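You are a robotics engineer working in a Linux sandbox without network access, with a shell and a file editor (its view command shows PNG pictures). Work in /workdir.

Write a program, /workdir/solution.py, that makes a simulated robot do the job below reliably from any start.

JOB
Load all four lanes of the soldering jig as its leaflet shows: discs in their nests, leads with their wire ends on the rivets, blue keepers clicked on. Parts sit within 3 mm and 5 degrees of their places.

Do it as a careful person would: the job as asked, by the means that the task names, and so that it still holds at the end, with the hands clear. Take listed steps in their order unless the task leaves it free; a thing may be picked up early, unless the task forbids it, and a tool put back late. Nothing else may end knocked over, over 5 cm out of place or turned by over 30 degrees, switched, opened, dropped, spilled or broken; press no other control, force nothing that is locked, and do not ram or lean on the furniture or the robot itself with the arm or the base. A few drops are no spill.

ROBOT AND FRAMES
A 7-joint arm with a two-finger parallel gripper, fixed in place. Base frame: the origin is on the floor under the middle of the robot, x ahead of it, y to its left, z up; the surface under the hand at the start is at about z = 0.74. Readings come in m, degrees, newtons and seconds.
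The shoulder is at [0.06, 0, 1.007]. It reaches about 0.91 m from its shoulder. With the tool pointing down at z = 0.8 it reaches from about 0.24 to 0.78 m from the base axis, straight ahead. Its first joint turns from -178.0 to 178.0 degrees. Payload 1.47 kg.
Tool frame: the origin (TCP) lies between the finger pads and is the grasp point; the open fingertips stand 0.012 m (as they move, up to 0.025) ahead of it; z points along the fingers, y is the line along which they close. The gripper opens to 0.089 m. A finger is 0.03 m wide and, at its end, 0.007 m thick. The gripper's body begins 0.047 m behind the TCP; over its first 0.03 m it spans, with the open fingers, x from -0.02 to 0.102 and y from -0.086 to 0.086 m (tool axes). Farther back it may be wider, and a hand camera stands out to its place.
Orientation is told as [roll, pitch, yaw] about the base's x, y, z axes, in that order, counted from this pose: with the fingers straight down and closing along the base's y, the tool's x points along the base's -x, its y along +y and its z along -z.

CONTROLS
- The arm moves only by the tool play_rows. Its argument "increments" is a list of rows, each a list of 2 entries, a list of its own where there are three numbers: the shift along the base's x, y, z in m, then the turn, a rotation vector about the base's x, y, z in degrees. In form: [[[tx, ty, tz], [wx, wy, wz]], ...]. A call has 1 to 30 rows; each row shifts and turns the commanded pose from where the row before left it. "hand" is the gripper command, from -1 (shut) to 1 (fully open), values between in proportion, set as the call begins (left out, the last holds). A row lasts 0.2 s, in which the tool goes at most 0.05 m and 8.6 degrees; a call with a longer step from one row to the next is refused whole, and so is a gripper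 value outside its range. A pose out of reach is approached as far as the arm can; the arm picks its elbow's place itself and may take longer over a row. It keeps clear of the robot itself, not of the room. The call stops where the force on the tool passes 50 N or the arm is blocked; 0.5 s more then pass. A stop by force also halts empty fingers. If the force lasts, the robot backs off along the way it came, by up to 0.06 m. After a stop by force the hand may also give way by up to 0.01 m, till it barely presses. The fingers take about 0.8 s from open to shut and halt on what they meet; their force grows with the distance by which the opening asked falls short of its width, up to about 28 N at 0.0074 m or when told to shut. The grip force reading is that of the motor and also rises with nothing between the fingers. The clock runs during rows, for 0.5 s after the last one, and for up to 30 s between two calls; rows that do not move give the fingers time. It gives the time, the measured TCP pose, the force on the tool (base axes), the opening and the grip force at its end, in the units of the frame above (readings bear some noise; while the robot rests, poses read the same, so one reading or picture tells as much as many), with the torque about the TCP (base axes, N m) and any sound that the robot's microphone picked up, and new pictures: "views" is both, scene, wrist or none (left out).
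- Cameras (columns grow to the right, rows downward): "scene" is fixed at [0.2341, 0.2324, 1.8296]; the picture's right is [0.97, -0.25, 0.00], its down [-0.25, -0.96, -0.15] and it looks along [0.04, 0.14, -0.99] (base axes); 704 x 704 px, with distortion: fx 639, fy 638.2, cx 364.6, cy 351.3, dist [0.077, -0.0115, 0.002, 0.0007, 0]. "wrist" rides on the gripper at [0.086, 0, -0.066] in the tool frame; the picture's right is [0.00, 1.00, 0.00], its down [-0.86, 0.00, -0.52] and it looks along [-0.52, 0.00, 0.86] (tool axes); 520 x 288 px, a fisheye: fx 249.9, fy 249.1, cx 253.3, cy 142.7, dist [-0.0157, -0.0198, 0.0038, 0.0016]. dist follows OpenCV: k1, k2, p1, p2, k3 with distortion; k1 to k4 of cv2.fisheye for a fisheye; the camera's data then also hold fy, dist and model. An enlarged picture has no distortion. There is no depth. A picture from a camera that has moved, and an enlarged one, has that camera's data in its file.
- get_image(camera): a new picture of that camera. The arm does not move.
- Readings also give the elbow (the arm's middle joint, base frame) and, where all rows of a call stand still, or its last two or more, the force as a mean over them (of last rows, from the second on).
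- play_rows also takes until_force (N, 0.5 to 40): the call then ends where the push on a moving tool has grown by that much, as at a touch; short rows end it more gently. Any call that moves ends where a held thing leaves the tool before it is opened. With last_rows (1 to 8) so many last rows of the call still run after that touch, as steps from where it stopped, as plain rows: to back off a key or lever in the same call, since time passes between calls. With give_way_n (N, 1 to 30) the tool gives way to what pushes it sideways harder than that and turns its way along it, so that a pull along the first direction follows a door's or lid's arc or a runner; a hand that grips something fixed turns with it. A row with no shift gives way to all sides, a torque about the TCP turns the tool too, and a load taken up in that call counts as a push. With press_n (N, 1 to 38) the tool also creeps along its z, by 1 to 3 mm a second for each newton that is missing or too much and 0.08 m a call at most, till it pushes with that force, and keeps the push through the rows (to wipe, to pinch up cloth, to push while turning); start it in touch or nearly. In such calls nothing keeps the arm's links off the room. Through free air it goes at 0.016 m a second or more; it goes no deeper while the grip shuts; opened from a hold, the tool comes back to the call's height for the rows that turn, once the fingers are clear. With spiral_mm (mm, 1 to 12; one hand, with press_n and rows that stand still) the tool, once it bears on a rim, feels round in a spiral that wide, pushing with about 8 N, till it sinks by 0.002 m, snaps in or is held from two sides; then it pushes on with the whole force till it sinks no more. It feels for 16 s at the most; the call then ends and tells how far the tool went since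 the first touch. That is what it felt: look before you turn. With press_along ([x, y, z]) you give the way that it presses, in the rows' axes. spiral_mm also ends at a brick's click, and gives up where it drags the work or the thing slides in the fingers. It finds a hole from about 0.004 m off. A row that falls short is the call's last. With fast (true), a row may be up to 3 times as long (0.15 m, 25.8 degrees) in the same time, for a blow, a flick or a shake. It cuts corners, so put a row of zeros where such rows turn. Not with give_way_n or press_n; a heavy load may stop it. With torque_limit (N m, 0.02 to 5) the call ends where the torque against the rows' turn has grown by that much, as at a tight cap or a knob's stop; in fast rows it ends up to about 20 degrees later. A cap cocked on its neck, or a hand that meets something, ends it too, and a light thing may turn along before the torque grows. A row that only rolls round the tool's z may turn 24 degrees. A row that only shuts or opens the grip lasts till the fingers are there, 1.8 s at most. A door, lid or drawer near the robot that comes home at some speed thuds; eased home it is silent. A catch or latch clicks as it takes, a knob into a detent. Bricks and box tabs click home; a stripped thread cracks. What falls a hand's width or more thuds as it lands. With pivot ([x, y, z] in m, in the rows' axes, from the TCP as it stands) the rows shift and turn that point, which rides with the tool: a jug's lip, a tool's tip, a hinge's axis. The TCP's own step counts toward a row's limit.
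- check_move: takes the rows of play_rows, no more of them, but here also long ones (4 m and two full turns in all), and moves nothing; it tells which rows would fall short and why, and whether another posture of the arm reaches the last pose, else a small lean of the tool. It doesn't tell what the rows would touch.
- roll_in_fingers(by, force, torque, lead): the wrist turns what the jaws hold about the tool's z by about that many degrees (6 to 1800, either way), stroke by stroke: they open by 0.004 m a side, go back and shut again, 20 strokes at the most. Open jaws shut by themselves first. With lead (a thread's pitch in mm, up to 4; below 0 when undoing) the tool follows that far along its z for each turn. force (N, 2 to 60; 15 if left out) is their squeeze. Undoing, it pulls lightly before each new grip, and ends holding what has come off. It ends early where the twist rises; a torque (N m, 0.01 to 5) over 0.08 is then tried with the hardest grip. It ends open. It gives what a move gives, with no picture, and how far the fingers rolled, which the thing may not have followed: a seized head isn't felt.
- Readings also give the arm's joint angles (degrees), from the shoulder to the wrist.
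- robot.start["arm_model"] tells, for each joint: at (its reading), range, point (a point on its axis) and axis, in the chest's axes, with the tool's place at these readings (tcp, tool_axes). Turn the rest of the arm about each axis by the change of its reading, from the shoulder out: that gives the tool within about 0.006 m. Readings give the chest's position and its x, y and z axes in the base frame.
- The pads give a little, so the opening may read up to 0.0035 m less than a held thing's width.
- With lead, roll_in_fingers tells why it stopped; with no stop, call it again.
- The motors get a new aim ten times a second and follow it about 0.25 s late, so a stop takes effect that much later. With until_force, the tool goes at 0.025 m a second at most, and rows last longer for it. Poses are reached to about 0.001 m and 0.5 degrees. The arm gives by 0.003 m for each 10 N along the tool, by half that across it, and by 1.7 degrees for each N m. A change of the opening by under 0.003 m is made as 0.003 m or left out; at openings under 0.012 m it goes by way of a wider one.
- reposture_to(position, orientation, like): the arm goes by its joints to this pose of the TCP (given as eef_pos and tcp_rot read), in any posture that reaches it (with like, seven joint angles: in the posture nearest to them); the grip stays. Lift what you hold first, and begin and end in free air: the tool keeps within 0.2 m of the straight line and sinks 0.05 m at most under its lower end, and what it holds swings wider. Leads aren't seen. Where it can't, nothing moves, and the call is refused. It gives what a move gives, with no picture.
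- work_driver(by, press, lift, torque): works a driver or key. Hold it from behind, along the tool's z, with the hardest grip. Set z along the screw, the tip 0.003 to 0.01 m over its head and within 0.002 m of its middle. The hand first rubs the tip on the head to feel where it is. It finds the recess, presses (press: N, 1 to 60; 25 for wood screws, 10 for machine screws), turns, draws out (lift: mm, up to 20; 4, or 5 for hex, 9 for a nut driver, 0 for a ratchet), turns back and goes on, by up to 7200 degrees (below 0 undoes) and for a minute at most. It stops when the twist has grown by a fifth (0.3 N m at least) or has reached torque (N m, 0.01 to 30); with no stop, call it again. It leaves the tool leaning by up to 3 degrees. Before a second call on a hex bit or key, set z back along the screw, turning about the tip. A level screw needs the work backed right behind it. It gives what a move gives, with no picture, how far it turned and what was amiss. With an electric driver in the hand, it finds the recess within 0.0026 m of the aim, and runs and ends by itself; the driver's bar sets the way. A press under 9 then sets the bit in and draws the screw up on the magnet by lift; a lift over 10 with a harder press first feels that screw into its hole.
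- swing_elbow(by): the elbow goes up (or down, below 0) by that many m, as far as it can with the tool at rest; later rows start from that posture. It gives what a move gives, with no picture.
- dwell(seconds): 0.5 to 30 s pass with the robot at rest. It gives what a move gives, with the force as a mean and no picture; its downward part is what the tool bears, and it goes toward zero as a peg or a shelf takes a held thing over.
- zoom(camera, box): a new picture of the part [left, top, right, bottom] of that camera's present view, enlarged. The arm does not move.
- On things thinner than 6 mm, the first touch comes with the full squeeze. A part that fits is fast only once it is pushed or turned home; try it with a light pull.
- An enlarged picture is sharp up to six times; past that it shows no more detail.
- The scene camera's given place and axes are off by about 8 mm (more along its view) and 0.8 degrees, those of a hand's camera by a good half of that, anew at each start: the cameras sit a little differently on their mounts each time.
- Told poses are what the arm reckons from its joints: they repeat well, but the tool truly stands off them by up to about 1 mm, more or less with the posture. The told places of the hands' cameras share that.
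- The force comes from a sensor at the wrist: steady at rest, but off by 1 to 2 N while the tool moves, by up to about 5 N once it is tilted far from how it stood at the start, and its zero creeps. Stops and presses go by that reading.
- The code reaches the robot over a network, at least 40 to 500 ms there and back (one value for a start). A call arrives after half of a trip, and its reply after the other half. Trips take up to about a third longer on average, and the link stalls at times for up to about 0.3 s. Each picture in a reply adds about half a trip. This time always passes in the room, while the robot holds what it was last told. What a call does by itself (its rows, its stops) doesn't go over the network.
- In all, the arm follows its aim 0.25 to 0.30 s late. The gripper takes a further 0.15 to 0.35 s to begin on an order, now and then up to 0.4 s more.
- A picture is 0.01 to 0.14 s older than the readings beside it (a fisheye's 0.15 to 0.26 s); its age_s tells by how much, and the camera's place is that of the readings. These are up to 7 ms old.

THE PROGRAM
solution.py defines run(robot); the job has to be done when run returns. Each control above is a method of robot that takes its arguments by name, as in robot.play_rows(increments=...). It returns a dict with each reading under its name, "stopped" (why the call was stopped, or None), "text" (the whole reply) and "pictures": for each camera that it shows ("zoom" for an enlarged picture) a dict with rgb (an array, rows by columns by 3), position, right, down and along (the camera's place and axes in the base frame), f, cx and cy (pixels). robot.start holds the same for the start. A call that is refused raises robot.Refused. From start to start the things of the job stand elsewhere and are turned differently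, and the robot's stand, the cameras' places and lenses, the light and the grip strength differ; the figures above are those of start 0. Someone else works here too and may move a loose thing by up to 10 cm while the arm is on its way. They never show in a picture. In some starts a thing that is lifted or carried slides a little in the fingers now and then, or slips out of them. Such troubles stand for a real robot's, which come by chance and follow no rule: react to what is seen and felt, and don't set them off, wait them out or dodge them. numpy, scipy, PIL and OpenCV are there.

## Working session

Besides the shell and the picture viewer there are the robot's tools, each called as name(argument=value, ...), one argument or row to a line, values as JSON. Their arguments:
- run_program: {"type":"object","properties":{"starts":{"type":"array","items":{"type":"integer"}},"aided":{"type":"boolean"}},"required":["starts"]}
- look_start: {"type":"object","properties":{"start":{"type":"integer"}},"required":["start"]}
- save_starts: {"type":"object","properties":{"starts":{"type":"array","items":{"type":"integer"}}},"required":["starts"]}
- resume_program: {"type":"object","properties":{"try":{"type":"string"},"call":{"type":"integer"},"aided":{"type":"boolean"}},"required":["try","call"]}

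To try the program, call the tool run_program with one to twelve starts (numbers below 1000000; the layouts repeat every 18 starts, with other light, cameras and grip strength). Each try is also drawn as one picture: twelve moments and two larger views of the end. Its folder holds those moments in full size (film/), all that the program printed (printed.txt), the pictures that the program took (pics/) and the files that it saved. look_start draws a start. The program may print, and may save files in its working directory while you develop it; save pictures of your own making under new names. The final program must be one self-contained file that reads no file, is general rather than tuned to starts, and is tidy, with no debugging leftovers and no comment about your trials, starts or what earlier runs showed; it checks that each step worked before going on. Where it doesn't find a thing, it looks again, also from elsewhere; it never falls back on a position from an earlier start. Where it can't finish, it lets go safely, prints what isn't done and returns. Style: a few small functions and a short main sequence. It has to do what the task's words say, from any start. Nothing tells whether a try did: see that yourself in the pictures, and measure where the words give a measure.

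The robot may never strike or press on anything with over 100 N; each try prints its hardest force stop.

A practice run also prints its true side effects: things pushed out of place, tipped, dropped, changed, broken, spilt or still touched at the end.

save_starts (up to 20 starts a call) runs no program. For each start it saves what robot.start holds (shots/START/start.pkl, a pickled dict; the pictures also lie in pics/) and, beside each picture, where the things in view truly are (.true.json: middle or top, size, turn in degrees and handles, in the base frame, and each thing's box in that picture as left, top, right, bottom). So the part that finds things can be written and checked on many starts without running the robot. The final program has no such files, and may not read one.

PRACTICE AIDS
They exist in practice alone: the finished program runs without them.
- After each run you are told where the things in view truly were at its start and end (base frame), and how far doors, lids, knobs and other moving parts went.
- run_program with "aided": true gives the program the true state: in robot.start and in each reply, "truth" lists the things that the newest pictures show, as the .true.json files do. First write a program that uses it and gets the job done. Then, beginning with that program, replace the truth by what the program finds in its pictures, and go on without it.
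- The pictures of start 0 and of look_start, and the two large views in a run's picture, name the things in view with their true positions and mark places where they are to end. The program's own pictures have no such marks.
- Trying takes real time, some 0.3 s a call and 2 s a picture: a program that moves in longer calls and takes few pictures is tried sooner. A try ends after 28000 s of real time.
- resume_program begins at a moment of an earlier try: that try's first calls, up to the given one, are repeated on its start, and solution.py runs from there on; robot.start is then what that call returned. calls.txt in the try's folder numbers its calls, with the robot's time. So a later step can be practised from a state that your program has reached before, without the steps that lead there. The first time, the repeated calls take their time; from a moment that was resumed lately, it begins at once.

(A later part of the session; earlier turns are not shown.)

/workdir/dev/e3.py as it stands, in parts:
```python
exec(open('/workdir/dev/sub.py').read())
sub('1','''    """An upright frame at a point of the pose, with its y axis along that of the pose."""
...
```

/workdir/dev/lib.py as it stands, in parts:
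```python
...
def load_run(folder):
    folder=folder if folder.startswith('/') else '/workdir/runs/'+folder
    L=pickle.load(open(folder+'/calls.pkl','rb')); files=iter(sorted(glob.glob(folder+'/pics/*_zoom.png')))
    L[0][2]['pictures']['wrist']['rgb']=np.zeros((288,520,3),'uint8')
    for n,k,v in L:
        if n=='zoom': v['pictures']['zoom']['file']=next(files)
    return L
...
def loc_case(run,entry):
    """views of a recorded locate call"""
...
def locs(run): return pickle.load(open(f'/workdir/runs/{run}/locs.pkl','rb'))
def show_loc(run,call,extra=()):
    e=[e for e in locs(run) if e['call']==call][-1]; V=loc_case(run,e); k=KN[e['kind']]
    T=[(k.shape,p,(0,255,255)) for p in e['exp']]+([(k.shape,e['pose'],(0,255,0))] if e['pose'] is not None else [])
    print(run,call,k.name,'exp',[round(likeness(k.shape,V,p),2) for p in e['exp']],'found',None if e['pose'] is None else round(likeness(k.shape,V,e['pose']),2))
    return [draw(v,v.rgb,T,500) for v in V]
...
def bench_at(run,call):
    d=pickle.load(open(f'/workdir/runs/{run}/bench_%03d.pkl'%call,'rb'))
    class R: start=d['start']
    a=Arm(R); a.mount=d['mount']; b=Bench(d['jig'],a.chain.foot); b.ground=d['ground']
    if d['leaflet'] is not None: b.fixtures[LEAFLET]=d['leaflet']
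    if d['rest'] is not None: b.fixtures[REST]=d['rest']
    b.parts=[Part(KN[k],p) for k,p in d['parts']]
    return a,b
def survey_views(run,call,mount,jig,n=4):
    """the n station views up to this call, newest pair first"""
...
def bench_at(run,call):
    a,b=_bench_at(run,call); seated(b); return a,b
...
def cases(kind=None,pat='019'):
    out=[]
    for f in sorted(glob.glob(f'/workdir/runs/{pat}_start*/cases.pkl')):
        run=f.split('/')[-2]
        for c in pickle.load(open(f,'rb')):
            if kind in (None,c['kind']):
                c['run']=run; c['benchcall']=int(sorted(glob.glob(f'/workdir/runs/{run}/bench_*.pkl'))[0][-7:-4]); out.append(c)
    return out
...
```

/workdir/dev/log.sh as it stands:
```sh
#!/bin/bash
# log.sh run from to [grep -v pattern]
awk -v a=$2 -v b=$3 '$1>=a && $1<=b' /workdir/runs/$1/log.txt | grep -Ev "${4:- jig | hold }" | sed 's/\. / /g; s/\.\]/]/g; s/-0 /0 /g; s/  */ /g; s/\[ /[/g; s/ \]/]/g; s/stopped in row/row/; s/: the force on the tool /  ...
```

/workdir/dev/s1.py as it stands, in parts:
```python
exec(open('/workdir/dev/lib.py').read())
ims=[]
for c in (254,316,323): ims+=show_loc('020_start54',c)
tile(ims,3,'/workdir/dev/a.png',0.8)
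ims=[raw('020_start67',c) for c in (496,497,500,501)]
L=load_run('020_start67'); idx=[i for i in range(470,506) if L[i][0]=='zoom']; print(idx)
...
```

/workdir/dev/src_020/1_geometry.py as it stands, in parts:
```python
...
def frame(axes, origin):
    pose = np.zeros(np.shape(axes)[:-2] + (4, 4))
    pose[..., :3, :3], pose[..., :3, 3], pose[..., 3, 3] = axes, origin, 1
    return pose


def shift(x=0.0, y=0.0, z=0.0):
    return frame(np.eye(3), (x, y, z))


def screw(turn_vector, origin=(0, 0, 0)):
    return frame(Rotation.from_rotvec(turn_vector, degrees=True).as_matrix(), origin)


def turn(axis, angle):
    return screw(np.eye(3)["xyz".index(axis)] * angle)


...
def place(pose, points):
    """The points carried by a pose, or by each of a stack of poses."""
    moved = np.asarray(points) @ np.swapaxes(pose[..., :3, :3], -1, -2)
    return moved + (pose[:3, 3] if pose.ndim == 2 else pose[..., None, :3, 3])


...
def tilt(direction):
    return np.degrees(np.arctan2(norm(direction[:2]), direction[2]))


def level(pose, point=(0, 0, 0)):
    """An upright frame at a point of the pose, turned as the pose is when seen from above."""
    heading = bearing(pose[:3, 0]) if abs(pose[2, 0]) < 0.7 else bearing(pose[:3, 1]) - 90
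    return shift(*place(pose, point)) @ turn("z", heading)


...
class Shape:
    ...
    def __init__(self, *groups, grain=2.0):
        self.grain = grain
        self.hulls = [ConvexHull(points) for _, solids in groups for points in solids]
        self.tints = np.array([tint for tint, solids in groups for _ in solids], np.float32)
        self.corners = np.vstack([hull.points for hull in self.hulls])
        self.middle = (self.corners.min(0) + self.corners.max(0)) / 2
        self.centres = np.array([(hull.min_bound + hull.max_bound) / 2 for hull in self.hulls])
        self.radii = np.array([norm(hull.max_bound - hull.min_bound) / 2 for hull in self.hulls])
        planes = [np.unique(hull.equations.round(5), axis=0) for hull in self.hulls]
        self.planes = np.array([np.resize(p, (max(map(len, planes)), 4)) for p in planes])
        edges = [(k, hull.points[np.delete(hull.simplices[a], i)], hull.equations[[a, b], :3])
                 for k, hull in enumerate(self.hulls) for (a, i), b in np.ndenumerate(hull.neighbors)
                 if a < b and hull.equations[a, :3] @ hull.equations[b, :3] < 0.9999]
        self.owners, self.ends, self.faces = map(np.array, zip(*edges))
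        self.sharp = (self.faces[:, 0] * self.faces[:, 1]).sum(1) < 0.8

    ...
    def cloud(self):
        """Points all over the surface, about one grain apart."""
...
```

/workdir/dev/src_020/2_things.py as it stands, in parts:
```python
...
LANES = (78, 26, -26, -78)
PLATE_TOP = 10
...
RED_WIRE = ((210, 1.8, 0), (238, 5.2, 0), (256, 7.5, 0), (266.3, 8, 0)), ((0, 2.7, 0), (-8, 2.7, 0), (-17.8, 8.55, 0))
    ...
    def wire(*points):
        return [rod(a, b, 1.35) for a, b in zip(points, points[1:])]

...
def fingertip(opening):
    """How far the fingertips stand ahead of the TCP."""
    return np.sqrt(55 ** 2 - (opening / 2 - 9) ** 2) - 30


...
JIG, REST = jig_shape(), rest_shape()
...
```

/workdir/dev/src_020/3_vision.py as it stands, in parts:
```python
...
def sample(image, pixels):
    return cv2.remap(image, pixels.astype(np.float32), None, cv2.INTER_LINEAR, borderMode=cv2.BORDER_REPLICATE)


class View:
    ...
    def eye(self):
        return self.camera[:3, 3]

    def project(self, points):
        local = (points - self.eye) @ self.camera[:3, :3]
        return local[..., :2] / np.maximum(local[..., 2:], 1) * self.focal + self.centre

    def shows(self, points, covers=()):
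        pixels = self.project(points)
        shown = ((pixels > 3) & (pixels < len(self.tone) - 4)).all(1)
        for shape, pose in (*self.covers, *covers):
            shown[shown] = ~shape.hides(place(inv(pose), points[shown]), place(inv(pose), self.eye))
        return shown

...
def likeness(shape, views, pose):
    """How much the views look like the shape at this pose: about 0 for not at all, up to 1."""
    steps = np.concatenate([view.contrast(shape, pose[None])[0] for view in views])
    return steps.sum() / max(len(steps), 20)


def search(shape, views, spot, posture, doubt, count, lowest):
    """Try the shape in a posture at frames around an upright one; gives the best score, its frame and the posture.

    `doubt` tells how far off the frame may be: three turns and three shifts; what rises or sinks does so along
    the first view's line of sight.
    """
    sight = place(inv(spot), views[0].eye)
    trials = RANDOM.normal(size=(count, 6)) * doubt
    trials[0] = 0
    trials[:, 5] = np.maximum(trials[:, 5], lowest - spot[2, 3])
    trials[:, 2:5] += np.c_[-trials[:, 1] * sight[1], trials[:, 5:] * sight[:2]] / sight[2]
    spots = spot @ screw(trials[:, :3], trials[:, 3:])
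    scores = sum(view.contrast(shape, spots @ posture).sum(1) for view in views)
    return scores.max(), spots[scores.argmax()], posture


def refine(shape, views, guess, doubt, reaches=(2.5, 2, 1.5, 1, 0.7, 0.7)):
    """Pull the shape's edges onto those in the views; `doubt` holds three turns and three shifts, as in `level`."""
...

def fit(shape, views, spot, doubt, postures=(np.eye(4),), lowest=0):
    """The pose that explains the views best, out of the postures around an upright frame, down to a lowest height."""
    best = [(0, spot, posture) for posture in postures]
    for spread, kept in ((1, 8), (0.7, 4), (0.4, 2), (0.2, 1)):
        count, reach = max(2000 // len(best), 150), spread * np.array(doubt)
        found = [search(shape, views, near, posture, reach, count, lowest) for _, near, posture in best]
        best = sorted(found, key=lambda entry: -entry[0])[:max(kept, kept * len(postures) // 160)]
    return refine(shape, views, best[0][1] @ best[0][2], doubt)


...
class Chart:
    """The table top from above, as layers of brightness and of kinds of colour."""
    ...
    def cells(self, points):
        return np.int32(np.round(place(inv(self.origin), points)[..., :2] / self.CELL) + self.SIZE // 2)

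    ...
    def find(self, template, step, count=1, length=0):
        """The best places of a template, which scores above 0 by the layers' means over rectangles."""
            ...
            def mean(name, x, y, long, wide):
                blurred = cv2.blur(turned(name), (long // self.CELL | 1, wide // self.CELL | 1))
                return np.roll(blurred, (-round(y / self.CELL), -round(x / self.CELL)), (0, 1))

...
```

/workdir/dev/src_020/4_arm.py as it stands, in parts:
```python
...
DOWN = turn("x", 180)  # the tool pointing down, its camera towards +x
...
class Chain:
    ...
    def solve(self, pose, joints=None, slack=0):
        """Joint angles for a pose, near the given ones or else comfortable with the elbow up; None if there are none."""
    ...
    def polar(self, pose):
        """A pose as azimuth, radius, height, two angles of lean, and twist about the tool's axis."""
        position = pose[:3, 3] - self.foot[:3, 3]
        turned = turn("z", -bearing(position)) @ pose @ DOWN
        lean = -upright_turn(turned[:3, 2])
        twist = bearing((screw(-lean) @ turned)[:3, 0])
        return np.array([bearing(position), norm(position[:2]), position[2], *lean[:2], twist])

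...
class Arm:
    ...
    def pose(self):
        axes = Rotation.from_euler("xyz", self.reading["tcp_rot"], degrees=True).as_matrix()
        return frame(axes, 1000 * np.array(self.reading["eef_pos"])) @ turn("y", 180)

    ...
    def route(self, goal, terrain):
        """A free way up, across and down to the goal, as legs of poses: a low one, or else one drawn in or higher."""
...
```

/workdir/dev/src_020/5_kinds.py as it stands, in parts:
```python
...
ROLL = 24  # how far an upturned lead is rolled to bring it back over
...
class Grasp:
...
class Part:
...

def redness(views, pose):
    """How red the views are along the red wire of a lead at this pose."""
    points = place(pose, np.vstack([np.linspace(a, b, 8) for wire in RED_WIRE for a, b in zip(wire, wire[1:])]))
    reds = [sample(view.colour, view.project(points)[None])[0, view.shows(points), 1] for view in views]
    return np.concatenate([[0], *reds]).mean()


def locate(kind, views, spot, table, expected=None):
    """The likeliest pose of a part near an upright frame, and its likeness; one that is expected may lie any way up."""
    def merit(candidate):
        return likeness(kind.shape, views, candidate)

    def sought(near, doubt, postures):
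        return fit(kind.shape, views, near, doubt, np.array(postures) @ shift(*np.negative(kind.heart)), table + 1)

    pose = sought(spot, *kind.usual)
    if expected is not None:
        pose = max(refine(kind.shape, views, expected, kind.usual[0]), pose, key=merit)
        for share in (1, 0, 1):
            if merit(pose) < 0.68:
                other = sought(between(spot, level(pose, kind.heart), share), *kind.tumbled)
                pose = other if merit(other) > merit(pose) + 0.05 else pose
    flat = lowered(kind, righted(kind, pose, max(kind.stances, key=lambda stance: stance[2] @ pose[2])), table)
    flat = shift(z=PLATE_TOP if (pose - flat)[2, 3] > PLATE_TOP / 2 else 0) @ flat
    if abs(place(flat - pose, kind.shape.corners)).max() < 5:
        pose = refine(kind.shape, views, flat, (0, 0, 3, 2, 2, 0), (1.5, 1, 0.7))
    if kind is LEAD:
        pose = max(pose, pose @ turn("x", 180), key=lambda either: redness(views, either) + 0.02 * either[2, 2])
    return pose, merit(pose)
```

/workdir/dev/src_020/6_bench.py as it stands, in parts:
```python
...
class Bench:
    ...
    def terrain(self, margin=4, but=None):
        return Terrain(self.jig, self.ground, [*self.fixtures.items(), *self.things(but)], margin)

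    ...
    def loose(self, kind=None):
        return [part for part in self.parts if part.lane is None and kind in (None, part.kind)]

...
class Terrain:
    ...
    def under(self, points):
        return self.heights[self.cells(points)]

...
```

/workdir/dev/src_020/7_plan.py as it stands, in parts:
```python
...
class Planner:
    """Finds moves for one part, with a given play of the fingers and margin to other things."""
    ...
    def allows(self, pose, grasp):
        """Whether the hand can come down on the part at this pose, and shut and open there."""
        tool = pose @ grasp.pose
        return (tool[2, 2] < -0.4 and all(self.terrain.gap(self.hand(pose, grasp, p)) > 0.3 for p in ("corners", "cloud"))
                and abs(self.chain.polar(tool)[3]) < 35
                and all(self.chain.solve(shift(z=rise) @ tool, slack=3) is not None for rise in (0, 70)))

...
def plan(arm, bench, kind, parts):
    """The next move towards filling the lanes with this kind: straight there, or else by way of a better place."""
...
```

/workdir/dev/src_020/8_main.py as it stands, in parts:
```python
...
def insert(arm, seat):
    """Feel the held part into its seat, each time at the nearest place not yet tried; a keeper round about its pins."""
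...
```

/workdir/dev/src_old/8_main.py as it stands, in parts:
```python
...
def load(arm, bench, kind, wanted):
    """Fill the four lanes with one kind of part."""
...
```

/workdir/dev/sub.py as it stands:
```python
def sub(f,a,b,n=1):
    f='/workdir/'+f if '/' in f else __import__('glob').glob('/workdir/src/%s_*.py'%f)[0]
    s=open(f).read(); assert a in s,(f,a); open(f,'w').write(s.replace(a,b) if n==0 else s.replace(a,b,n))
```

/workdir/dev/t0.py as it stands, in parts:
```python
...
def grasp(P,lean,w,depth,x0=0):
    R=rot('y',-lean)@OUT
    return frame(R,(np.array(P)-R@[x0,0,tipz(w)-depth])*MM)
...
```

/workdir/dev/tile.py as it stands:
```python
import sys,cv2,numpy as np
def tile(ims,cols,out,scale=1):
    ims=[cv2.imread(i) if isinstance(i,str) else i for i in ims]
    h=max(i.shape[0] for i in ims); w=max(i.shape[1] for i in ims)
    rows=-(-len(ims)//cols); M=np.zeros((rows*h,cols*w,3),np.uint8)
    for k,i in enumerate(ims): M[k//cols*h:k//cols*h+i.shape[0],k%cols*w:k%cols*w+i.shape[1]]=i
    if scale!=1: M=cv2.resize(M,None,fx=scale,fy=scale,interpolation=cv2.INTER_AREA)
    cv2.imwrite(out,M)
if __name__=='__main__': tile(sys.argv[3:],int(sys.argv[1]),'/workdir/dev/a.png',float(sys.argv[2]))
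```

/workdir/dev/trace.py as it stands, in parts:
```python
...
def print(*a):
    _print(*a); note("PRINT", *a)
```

View /workdir/dev/a.png

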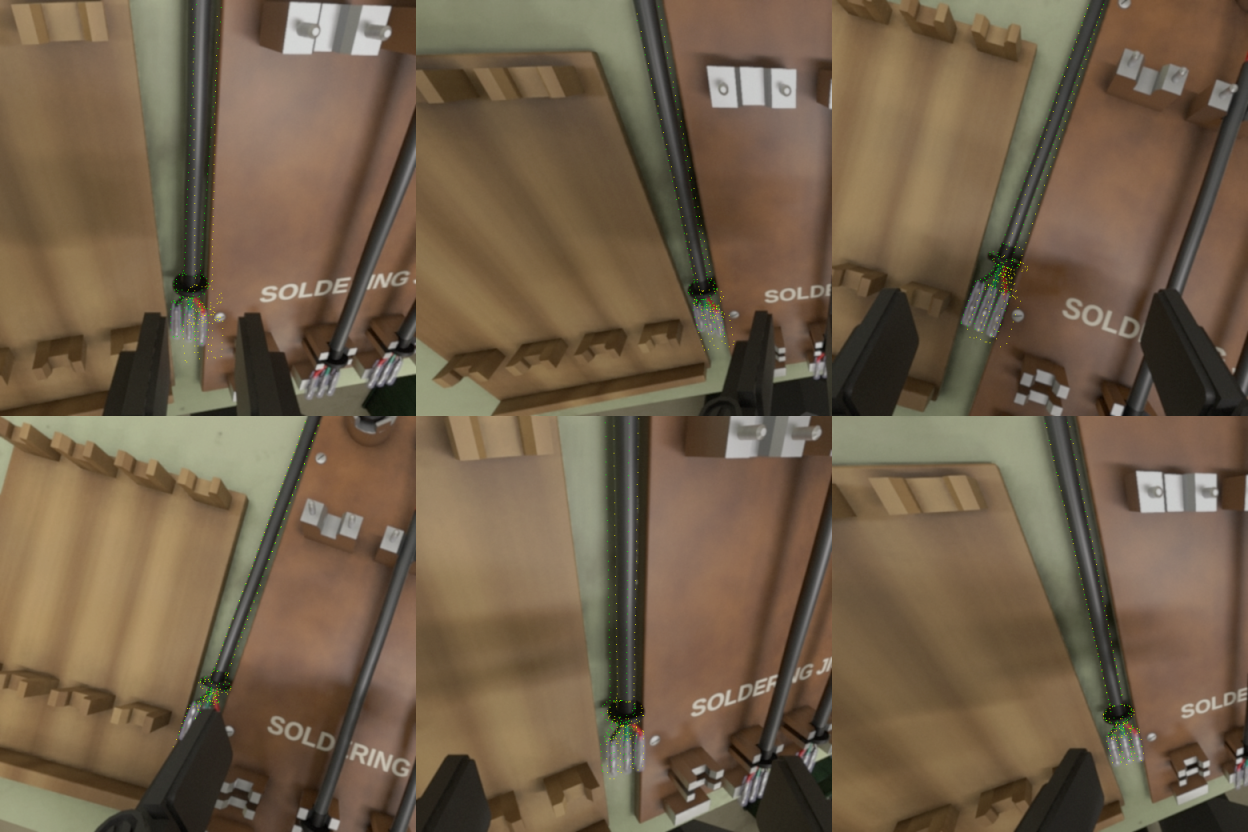

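View /workdir/dev/b.png

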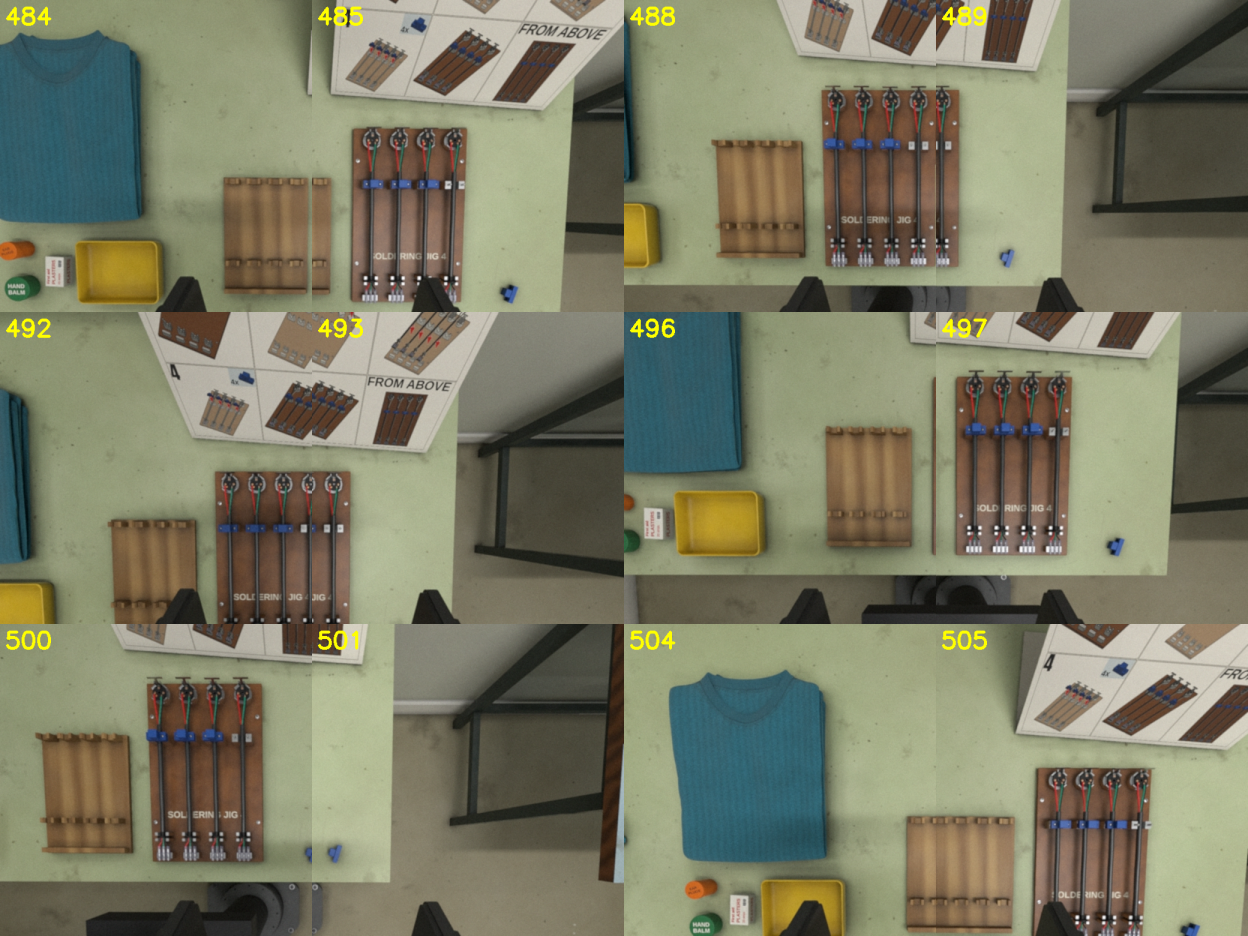

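```bash
cd /workdir; export OMP_NUM_THREADS=1 OPENBLAS_NUM_THREADS=1; cat > dev/s2.py <<'E'
exec(open('/workdir/dev/lib.py').read())
a,b=bench_at('020_start54',317)
for e in locs('020_start54'):
    if e['exp'] and e['call']>=254 and e['call']<330:
        f=lambda p:(place(inv(b.jig)@p,[(0,0,0),(200,0,0)]).round(1).ravel(),int(tilt(p[:3,2])))
        print(e['call'],f(e['exp'][0]),f(e['pose']),round(e['merit'],2))
a,b=bench_at('020_start67',506)
V=survey_views('020_start67',489,a.mount,b.jig)
ch=Chart(V,b.jig@shift(z=PLATE_TOP))
p=np.array([306,-254,747.]); c=ch.cells(p); print(c,place(inv(b.jig),p))
for n in ('blue','other','grey'): print(n,ch.layers[n][c[1]-8:c[1]+9,c[0]-8:c[0]+9].mean())
print(ch.top[c[1],c[0]])
print([place(inv(b.jig),s[:3,3]).round() for s in ch.find(*KEEPER.template)])
for v in V:
    u=v.project(p).astype(int)
    if (u>0).all() and (u<520).all(): print(v.colour[u[1],u[0]], v.colour[u[1],u[0]-40], v.rgb[u[1],u[0]])
for s in ch.find(*KEEPER.template):
    q,m=locate(KEEPER,V,s,b.jig[2,3]); print(place(inv(b.jig)@q,KEEPER.heart),m)
E
python3 dev/s2.py
```

```text
254 (array([-124.3,  116.8,   23.3,   74.8,  118.9,    4.1]), 174) (array([-124.5,  121.6,   11.3,   75.3,  115.6,   17.9]), 153) 0.42
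277 (array([-124.3,  116.2,   25.1,   74.5,  119.3,    3.4]), 173) (array([-120.7,  125.1,   14.7,   78.5,  137.8,   26.5]), 175) 0.44
300 (array([-123.8,  116.1,   24.8,   75. ,  119.4,    3.3]), 173) (array([-130.8,  115.5,   12.8,   69.1,  112.7,    7.2]), 89) 0.32
316 (array([-124.5,  116.9,   23.7,   74.5,  119.5,    3.3]), 174) (array([-126. ,  122.4,   10.1,   73.9,  118.7,    4.9]), 178) 0.72
323 (array([-126. ,  122.4,   10.1,   73.9,  118.7,    4.9]), 178) (array([-132.4,  121.9,   -0.4,   67.6,  118.9,   -1.5]), 179) 0.42
[172 175] [-215.66 -209.35    6.01]
blue 0.39446366
other 0.6989619
grey 0.33217993
True
[array([ 10., -20.,  10.]), array([10., 36., 10.]), array([10., 90., 10.]), array([-216., -210.,   10.]), array([298., -14.,  10.]), array([ 8., 16., 10.])]
[ 4.9  -0.21  0.36] [ 5.16 -0.04 -0.2 ] [ 99 122 178]
[ 4.69 -0.35  0.47] [ 5.14 -0.04 -0.22] [ 71 103 167]
[ -0.01 -25.9   44.  ] 0.6741458287430104
[ 0.06 25.72 43.63] 0.6803991071389107
[ 0.   77.7  43.58] 0.6629132278086174
[-217.12 -211.65    6.9 ] 0.3768428729409464
[307.74  -9.67   2.13] 0.2578932400484266
[ 1.72 22.31 29.18] 0.4558962966155636
```

```bash
cd /workdir; dev/log.sh 020_start67 395 480 " jig | hold | stock | steady| lower"; grep -n "examine.*keeper" runs/020_start67/log.txt | cut -c1-120 | head -30; export OMP_NUM_THREADS=1 OPENBLAS_NUM_THREADS=1; cat > dev/s2.py <<'E'
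exec(open('/workdir/dev/lib.py').read())
a,b=bench_at('020_start67',506)
for e in locs('020_start67'):
    if e['kind']=='keeper' and norm(place(inv(b.jig)@e['pose'],KEEPER.heart)[:2]-(-216,-210))<30:
        print(e['call'],len(e['exp']),place(inv(b.jig)@e['pose'],KEEPER.heart),int(tilt(e['pose'][:3,2])),round(e['merit'],2))
E
python3 dev/s2.py | head -30
```

```text
 397.4 picked w 9.1 [-0.2 0 -0.6] [-0.3 0.1 0]
 404.9 call 238  {uf3} row 8 F [0.4172, -0.0189, 0.7913] [0.2, -0.1, 0.0]
 413.7 examine #247 lead [0.2 -0.7 0.8] [0 0.3 0] tilt 0 like 0.67
 413.7 seat [0.4 -0.3 0.6] [0 0.3 -0.1]
 425.3 examine #253 keeper [0.3 0.5 -1.4] [0.8 2.3 1.1] tilt 156 like 0.33
 425.3 PRINT Setback: the keeper is not where it seemed to be.
 465.7 examine #269 keeper [0 0.6 -0.8] [0.1 0 0] tilt 89 like 0.76
 472.1 examine #275 keeper [-0.5 0.1 4.8] [0.1 176.1 10.2] tilt 173 like 0.33
 472.1 SURVEY #275 LLlLkDDDDkk
3:  50.0  examine #29 keeper [ 7.5 -0.3  6.9] [  0.4 -90.    0.4] tilt 89 like 0.71
4:  56.4  examine #35 keeper [ 0.2 -0.9 11. ] [-173.7   -0.3    6.8] tilt 175 like 0.36
56: 264.6  examine #160 keeper [ 0.6  0.1 -3.5] [-0.2 -0.7 -0. ] tilt 7 like 0.27
57: 288.1  examine #166 keeper [-0.3  2.5 12.1] [152.8   0.8  -5. ] tilt 156 like 0.40
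58: 311.3  examine #172 keeper [-0.   0.5 -0.9] [ 0.2  0.  -0. ] tilt 89 like 0.76
96: 425.3  examine #253 keeper [ 0.3  0.5 -1.4] [0.8 2.3 1.1] tilt 156 like 0.33
100: 465.7  examine #269 keeper [ 0.   0.6 -0.8] [ 0.1  0.  -0. ] tilt 89 like 0.76
101: 472.1  examine #275 keeper [-0.5  0.1  4.8] [  0.1 176.1  10.2] tilt 173 like 0.33
117: 561.6  examine #315 keeper [ 0.   0.7 -0.7] [ 0.2  0.  -0. ] tilt 89 like 0.76
127: 630.0  examine #337 keeper [-0.   1.2 -0.5] [ 0.3 -0.  -0. ] tilt 90 like 0.66
132: 678.8  examine #356 keeper [ 8.2  0.2 -0. ] [ 0.  -0.  -0.5] tilt 0 like 0.59
143: 719.8  examine #375 keeper [0.2 0.4 1.3] [0.1 0.1 1.2] tilt 0 like 0.67
150: 750.0  examine #387 keeper [-0.  -0.1 -0.4] [-0. -0. -0.] tilt 90 like 0.70
155: 778.3  examine #405 keeper [ 6.1  0.9 -0. ] [ 0.  -0.   0.1] tilt 0 like 0.60
166: 817.3  examine #424 keeper [0.2 0.4 1.2] [ -1.1   0.3 179.9] tilt 0 like 0.69
174: 836.2  examine #436 keeper [-0.   0.3 -0.2] [-0. -0. -0.] tilt 89 like 0.70
180: 865.5  examine #454 keeper [6.9 0.8 0. ] [-0.  -0.  -0.3] tilt 0 like 0.60
191: 904.2  examine #473 keeper [0.2 0.4 1.3] [-0.4 -0.8  0. ] tilt 0 like 0.68
23 0 [-216.98 -211.81    6.9 ] 89 0.38
154 0 [-216.98 -211.82    6.9 ] 89 0.38
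263 0 [-217.07 -211.67    6.9 ] 89 0.38
309 0 [-216.99 -211.81    6.9 ] 89 0.38
319 0 [-219.59 -215.24   -2.09] 99 0.41
323 0 [-217.28 -217.48   -1.03] 93 0.4
327 0 [-216.84 -211.84    6.9 ] 90 0.45
331 0 [-216.96 -211.87    6.9 ] 89 0.45
489 0 [-217.13 -211.65    6.9 ] 89 0.38
493 0 [-218.71 -214.33    0.26] 96 0.43
497 0 [-217.24 -218.25   -2.18] 91 0.39
501 0 [-216.73 -211.9     6.9 ] 89 0.45
505 0 [-217.09 -211.88    6.9 ] 89 0.45
515 0 [-217.07 -211.65    6.9 ] 89 0.38
519 0 [-216.97 -211.7     6.9 ] 89 0.39
523 0 [-217.46 -217.47   -1.07] 98 0.42
527 0 [-216.77 -211.95    6.9 ] 90 0.45
531 0 [-216.95 -212.02    6.9 ] 89 0.44
541 0 [-217.08 -211.72    6.9 ] 89 0.38
545 0 [-218.65 -214.39   -1.06] 94 0.43
549 0 [-217.52 -217.48   -1.14] 97 0.4
553 0 [-216.92 -211.85    6.9 ] 90 0.45
557 0 [-217.04 -211.94    6.9 ] 89 0.45
567 0 [-217.06 -211.66    6.9 ] 89 0.38
571 0 [-218.52 -214.32    0.64] 97 0.42
575 0 [-217.29 -216.83   -0.11] 100 0.42
579 0 [-216.85 -211.89    6.9 ] 89 0.44
583 0 [-217.11 -212.04    6.9 ] 89 0.44
593 0 [-216.95 -211.74    6.9 ] 89 0.38
597 0 [-218.39 -214.59    1.54] 98 0.41
```

```bash
cd /workdir; export OMP_NUM_THREADS=1 OPENBLAS_NUM_THREADS=1; cat > dev/s1.py <<'E'
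exec(open('/workdir/dev/lib.py').read())
ims=[]
for c in (35,160,166,275): ims+=show_loc('020_start67',c)
tile(ims,4,'/workdir/dev/a.png',0.55)
E
python3 dev/s1.py
```

```text
020_start67 35 keeper exp [np.float32(0.28)] found 0.36
020_start67 160 keeper exp [np.float32(0.27)] found 0.27
020_start67 166 keeper exp [np.float32(0.28)] found 0.4
020_start67 275 keeper exp [np.float32(0.19)] found 0.33
```

View /workdir/dev/a.png

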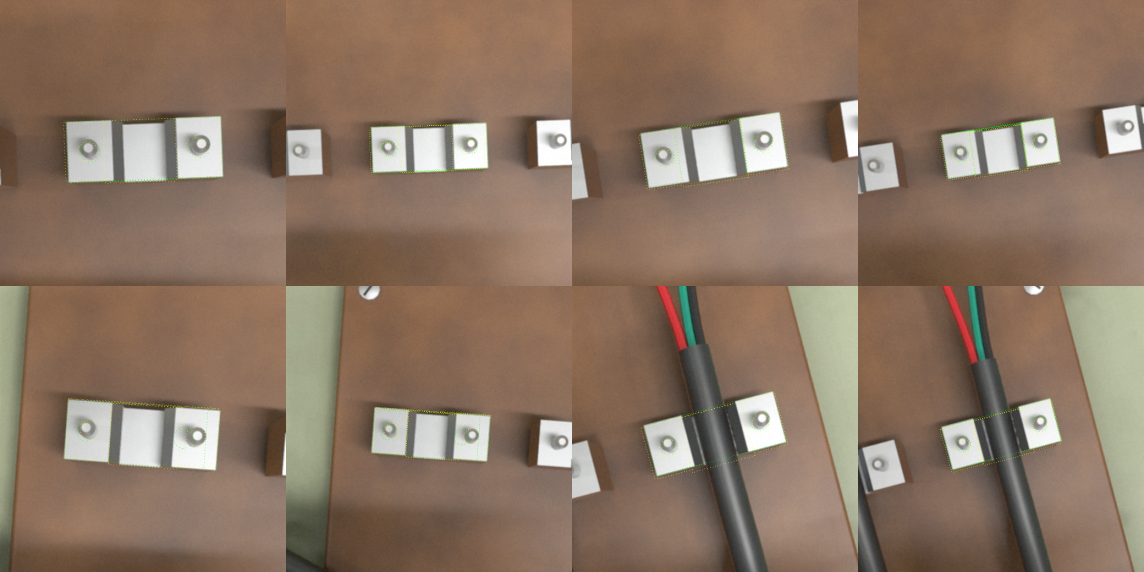

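```bash
cd /workdir; export OMP_NUM_THREADS=1 OPENBLAS_NUM_THREADS=1; cat > dev/s1.py <<'E'
exec(open('/workdir/dev/lib.py').read())
ims=show_loc('020_start54',323)
tile([i[100:480,150:400] for i in ims],2,'/workdir/dev/a.png',2.2)
e=[e for e in locs('020_start54') if e['call']==323][-1]; V=loc_case('020_start54',e)
for v in V:
    print(likeness(LEAD.shape,[v],e['exp'][0]),likeness(LEAD.shape,[v],e['pose']))
p=refine(LEAD.shape,V,e['exp'][0],LEAD.usual[0]); print(likeness(LEAD.shape,V,p),(inv(e['exp'][0])@p)[:3,3])
p=refine(LEAD.shape,V,e['exp'][0],(0,0,1,2,2,0),(1.5,1,.7)); print(likeness(LEAD.shape,V,p),(inv(e['exp'][0])@p)[:3,3])
a,b=bench_at('020_start54',317)
for v in V:
    j=refine(JIG,[v],b.jig,(0.1,0.1,0.2,1,1,0.4),(2,1.5,1,.7)); print((inv(b.jig)@j)[:3,3],likeness(JIG,[v],b.jig))
E
python3 dev/s1.py
```

```text
020_start54 323 lead exp [np.float32(0.31)] found 0.42
0.16949253 0.3507158
0.45626718 0.50089335
0.32176092 [ 1.3  -0.09 -1.6 ]
0.29041392 [ 0.36  0.24 -0.01]
[ 0.17 -0.56 -0.22] 0.16161598
[ 0.25  0.06 -0.22] 0.3502492
```

View /workdir/dev/a.png

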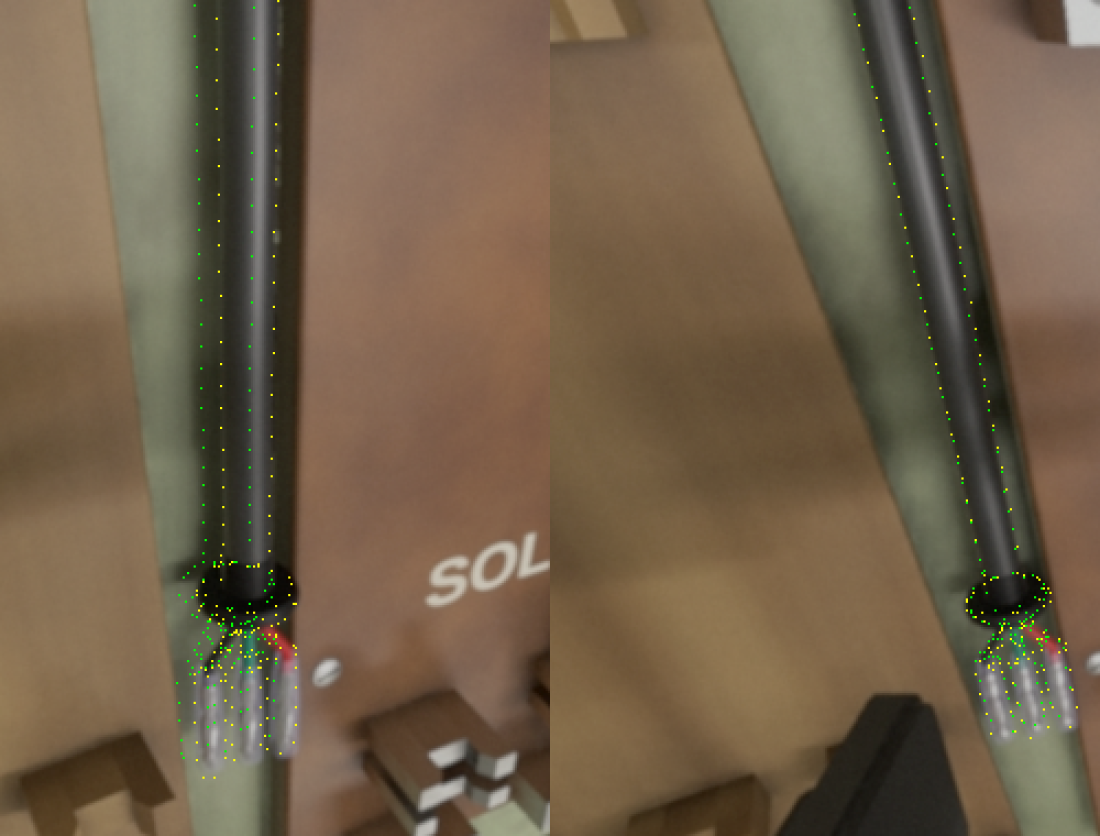

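```bash
cd /workdir; export OMP_NUM_THREADS=1 OPENBLAS_NUM_THREADS=1; cat > dev/s3.py <<'E'
exec(open('/workdir/dev/lib.py').read())
a,b=bench_at('020_start61',525); L=load_run('020_start61')
p=b.loose()[0]; m=plan(a,b,KEEPER,[p]); tool=p.pose@m.grasp.pose
print(m.grasp.cost,a.chain.polar(tool),a.chain.solve(tool))
a.reading=next(L[i][2] for i in range(531,0,-1) if 'eef_pos' in L[i][2]); a.aim=a.pose
print(a.chain.polar(a.aim),a.reading['joint angles'],a.opening)
for z in (0,22,40,64,70,100,120): print(z,a.chain.solve(shift(z=z)@tool),a.chain.solve(shift(z=z)@tool,slack=3))
print(a.route(shift(z=22)@tool,b.terrain(1,but=p)) is None)
for i in range(513,520): print(i,L[i][0],L[i][2].get('joint angles'),L[i][2].get('eef_pos'),L[i][2].get('stopped'))
E
python3 dev/s3.py
```

```text
5.125 [-36.66 385.29 769.09  -2.41 -14.8  170.74] [  -8.91    5.39  -27.2   158.57   -4.77    1.86 -165.  ]
[-36.05 381.83 833.2   -2.8  -14.53 170.21] [-40.0, -9.9, 4.4, 158.3, -7.3, 17.2, -163.1] 49.7
0 [  -8.91    5.39  -27.2   158.57   -4.77    1.86 -165.  ] [ -14.04    5.21  -23.03  158.47   -8.82    1.94 -162.  ]
22 None None
40 [ -53.53   -4.59   17.19  158.53   -5.54   11.12 -165.  ] [ -41.16   -4.35    3.97  158.41   -9.67   11.27 -162.  ]
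64 [ -41.21   -9.31    4.91  157.89   -5.79   16.69 -165.  ] [ -33.11   -9.27   -3.93  157.79   -9.93   16.87 -162.  ]
70 [ -39.91  -10.45    3.63  157.67   -5.84   18.07 -165.  ] [ -32.27  -10.44   -4.72  157.57   -9.99   18.27 -162.  ]
100 [ -35.95  -15.71   -0.2   156.15   -6.11   24.9  -165.  ] [ -29.49  -15.8    -7.2   156.04  -10.25   25.15 -162.  ]
120 [ -34.45  -18.76   -1.58  154.78   -6.26   29.32 -165.  ] [ -28.28  -18.9    -8.14  154.68  -10.37   29.61 -162.  ]
True
513 zoom None None None
514 play_rows [-35.3, -6.6, 9.2, 154.7, -12.7, 18.2, -148.7] [0.4151, -0.1791, 0.8322] None
515 play_rows [-27.1, -13.4, 1.7, 152.8, -10.6, 26.9, -150.8] [0.4152, -0.1792, 0.873] None
516 play_rows [-27.2, -13.3, 1.7, 152.8, -10.6, 26.9, -150.8] [0.4152, -0.1792, 0.8729] None
517 reposture_to [23.0, -48.1, 4.4, 134.4, -9.6, 68.7, 28.5] [0.365, 0.1201, 1.1541] None
518 play_rows [23.0, -48.1, 4.4, 134.4, -9.6, 68.7, 28.4] [0.3652, 0.1201, 1.1541] None
519 zoom None None None
```

```bash
cd /workdir; export OMP_NUM_THREADS=1 OPENBLAS_NUM_THREADS=1; cat > dev/s4.py <<'E'
exec(open('/workdir/dev/lib.py').read())
R=pickle.load(open('/workdir/dev/refs_lead.pkl','rb')); CS=cases('lead')
n=0
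for c,r in zip(CS,R):
    if tilt(r[:3,2])<150: continue
    a,b=bench_at(c['run'],c['benchcall']); b.parts=[Part(DISC,b.jig@shift(y=y)@DISC.seats[0],y) for y in LANES]; p=Part(LEAD,r); b.parts.append(p)
    m=plan(a,b,LEAD,[p])
    if not m: print('none'); continue
    p.pose=m.settled; pl=Planner(a,b,p,14,4); print(tilt(p.pose[:3,2]),p.pose[2,3]-b.jig[2,3])
    for way,end in product((1,-1),(90,-90)):
        tool = level(p.pose) @ shift(3.5, -way * ROLL / 2, 10 + fingertip(0)) @ turn("z", end) @ DOWN
        stroke = Grasp(inv(p.pose) @ tool, 0, 0)
        poses = [shift(*level(p.pose)[:3, 1] * way * ROLL * share) @ p.pose for share in (0, 0.5, 1, 1.4, 2)]
        print('  ',way,end,a.chain.polar(tool).round(),[int(pl.allows(q,stroke)) for q in poses],[float(np.abs(pl.terrain.under(place(q, LEAD.shape.cloud))).max()) for q in poses[:4]])
    n+=1
    if n==4: break
E
python3 dev/s4.py
```

```text
178.500000010724 10.120098235611295
   1 90 [ 32. 576. 785.  -0.  -0.  68.] [1, 1, 1, 1, 1] [0.5, 0.5, 9.800000190734863, 9.800000190734863]
   1 -90 [  32.  576.  785.   -0.    0. -112.] [1, 1, 1, 1, 1] [0.5, 0.5, 9.800000190734863, 9.800000190734863]
   -1 90 [ 35. 586. 785.  -0.  -0.  65.] [1, 1, 1, 1, 1] [0.5, 0.5, 0.5, 0.5]
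   -1 -90 [  35.  586.  785.   -0.    0. -115.] [1, 1, 1, 1, 1] [0.5, 0.5, 0.5, 0.5]
178.50000004804494 10.120098235197474
   1 90 [  14.  578.  784.   -0.    0. -180.] [0, 0, 0, 0, 0] [0.0, 0.0, 0.0, 28.0]
   1 -90 [ 14. 578. 784.  -0.  -0.   0.] [1, 1, 1, 1, 1] [0.0, 0.0, 0.0, 28.0]
   -1 90 [  14.  554.  784.   -0.    0. -180.] [0, 0, 0, 0, 0] [0.0, 0.0, 0.0, 0.5]
   -1 -90 [ 14. 554. 784.  -0.  -0.   0.] [1, 1, 1, 1, 1] [0.0, 0.0, 0.0, 0.5]
178.49999998418036 10.12009823590563
   1 90 [ 72. 688. 785.  -0.   0. -19.] [1, 1, 0, 0, 0] [0.0, 0.0, 0.0, 0.0]
   1 -90 [ 72. 688. 785.  -0.  -0. 161.] [1, 1, 0, 0, 0] [0.0, 0.0, 0.0, 0.0]
   -1 90 [ 71. 711. 785.  -0.   0. -18.] [0, 1, 1, 1, 1] [0.0, 0.0, 0.0, 28.0]
   -1 -90 [ 71. 711. 785.  -0.  -0. 162.] [0, 1, 1, 1, 1] [0.0, 0.0, 0.0, 28.0]
178.49999999986468 10.120098235731689
   1 90 [ 20. 647. 785.  -0.   0. -38.] [1, 1, 1, 1, 1] [0.5, 0.5, 0.5, 0.5]
   1 -90 [ 20. 647. 785.  -0.  -0. 142.] [1, 1, 1, 1, 1] [0.5, 0.5, 0.5, 0.5]
   -1 90 [ 19. 666. 785.  -0.   0. -37.] [1, 1, 1, 1, 1] [0.5, 0.5, 0.5, 9.800000190734863]
   -1 -90 [ 19. 666. 785.  -0.  -0. 143.] [1, 1, 1, 1, 1] [0.5, 0.5, 0.5, 9.800000190734863]
```

```bash
cd /workdir; export OMP_NUM_THREADS=1 OPENBLAS_NUM_THREADS=1; cat > /tmp/e.py <<'E'
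exec(open('/workdir/dev/sub.py').read())
sub('3','''def search(shape, views, spot, posture, doubt, count, lowest):''','''def search(shape, views, spot, posture, doubt, count, floor):''')
sub('3','''    trials[:, 5] = np.maximum(trials[:, 5], lowest - spot[2, 3])
''','''    bottoms = ((spot @ screw(trials[:, :3]) @ posture)[:, 2] @ shape.extremes).min(1)
    trials[:, 5] = np.maximum(trials[:, 5], floor - bottoms)
''')
sub('3','''def fit(shape, views, spot, doubt, postures=(np.eye(4),), lowest=0):
    """The pose that explains the views best, out of the postures around an upright frame, down to a lowest height."""''','''def fit(shape, views, spot, doubt, postures=(np.eye(4),), floor=0):
    """The pose above a floor that explains the views best, out of the postures around an upright frame."""''')
sub('3','posture, reach, count, lowest)','posture, reach, count, floor)')
sub('1','''        self.middle = (self''','''        self.extremes = np.insert(self.corners[ConvexHull(self.corners).vertices], 3, 1, axis=1).T
        self.middle = (self''')
sub('5','''shift(*np.negative(kind.heart)), table + 1)''','''shift(*np.negative(kind.heart)), table - 1)''')
sub('5','''def redness(views, pose):
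    """How red the views are along the red wire of a lead at this pose."""
    points = place(pose, np.vstack([np.linspace(a, b, 8) for wire in RED_WIRE for a, b in zip(wire, wire[1:])]))
    reds = [sample(view.colour, view.project(points)[None])[0, view.shows(points), 1] for view in views]
    return np.concatenate([[0], *reds]).mean()
''','''def colour(views, points):
    """The mean brightness, redness and blueness that the views show at the points."""
    colours = [sample(view.colour, view.project(points)[None])[0, view.shows(points)] for view in views]
    return np.vstack([np.zeros(3), *colours]).mean(0)
''')
sub('5','''        pose = max(pose, pose @ turn("x", 180), key=lambda either: redness(views, either) + 0.02 * either[2, 2])
''','''        red = np.vstack([np.linspace(a, b, 8) for wire in RED_WIRE for a, b in zip(wire, wire[1:])])
        pose = max(pose, pose @ turn("x", 180), key=lambda side: colour(views, place(side, red))[1] + 0.02 * side[2, 2])
''')
E
python3 /tmp/e.py
cat > dev/s5.py <<'E'
exec(open('/workdir/dev/lib.py').read())
for run in sorted(glob.glob('/workdir/runs/020_*'))+sorted(glob.glob('/workdir/runs/017_*')):
    run=run.split('/')[-1]; out={0:[],1:[]}
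    try: LL=locs(run)
    except Exception as ex: continue
    E=[e for e in LL if e['kind']=='keeper' and e['pose'] is not None]
    far=[e for e in E if not e['exp']][:12]; near=[e for e in E if e['exp']][:5]
    for e in far+near:
        V=loc_case(run,e); c=colour(V,place(e['pose'],KEEPER.shape.cloud[::8])); out[len(e['exp'])].append('%.2f/%.2f'%(likeness(KEEPER.shape,V,e['pose']),c[2]-c[1]))
    print(run[-7:],' '.join(out[0][:9]).replace('0.','.'),'|',' '.join(out[1]).replace('0.','.'))
E
python3 dev/s5.py
```

```text
start54 .42/.62 .43/.66 .44/.52 .40/.43 | 
start55 .48/.61 .48/.43 .49/.54 .44/.42 .48/.67 | .67/.75 .70/.68 .56/.61 .63/.66 .69/.61
start59 .52/.61 .46/.53 .49/.54 .44/.43 .48/.68 | .66/.72 .69/.66 .66/.69 .58/.61 .65/.69
start61 .51/.62 .45/.45 .47/.58 .46/.53 | .69/.67 .61/.67 .67/.69 .71/.78 .60/.68
start62 .49/.47 .43/.43 .41/.39 .49/.47 | .70/.67 .61/.52 .67/.56 .68/.59 .63/.53
start63 .41/.48 .48/.65 .39/.52 .42/.49 | .58/.63 .61/.70 .63/.73 .67/.86 .62/.68
start67 .41/.67 .37/.53 .38/.48 .38/.50 .25/-.08 .24/-.09 .24/-.08 .21/-.10 .37/.54 | .71/.66 .36/-.08 .27/-.08 .40/-.06 .76/.61
start69 .53/.81 .51/.75 .55/.83 .56/.76 | .66/.91 .65/.76 .67/.79 .67/.87 .60/.79
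start19 .44/.52 .45/.35 .46/.46 .41/.33 .41/.34 .37/.34 | .70/.68 .62/.54 .57/.56 .71/.54 .59/.54
start20 .50/.60 .47/.66 .45/.56 .45/.59 | .71/.86 .70/.79 .62/.77 .65/.81 .69/.80
start21 .54/.54 .46/.43 .50/.42 .51/.38 | .72/.68 .62/.56 .68/.59 .71/.69 .61/.56
start22 .44/.62 .43/.48 .44/.44 .43/.44 .44/.67 | .69/.77 .59/.66 .67/.70 .61/.66 .73/.76
start23 .50/.65 .47/.59 .48/.59 .44/.48 .41/.53 .46/.58 .33/.42 .44/.69 .44/.68 | .66/.78 .65/.65 .69/.72 .67/.76 .63/.64
start24 .48/.50 .50/.61 .47/.56 .43/.38 | 
start26 .51/.46 .44/.42 .42/.38 .49/.45 .41/.37 .41/.38 .41/.38 | .70/.63 .59/.50 .67/.53 .71/.67 .60/.49
start28 .43/.60 .43/.57 .39/.44 .40/.47 .40/.44 .40/.47 .44/.58 .40/.45 .41/.47 | .69/.76 .55/.65 .59/.69 .63/.83 .60/.66
start30 .50/.66 .45/.65 .48/.60 .43/.44 .46/.55 | .73/.77 .68/.81 .61/.71 .68/.71 .68/.78
start31 .49/.71 .44/.57 .45/.51 .49/.53 | .70/.82 .71/.79 .60/.70 .64/.70 .69/.71
start33 .49/.74 .50/.74 .46/.65 .51/.67 | .71/.78 .77/.74 .67/.66 .68/.76 .60/.75
start34 .44/.62 .42/.49 .41/.50 .44/.45 .41/.50 .42/.49 .41/.50 | .71/.80 .59/.62 .67/.68 .65/.70 .60/.64
```

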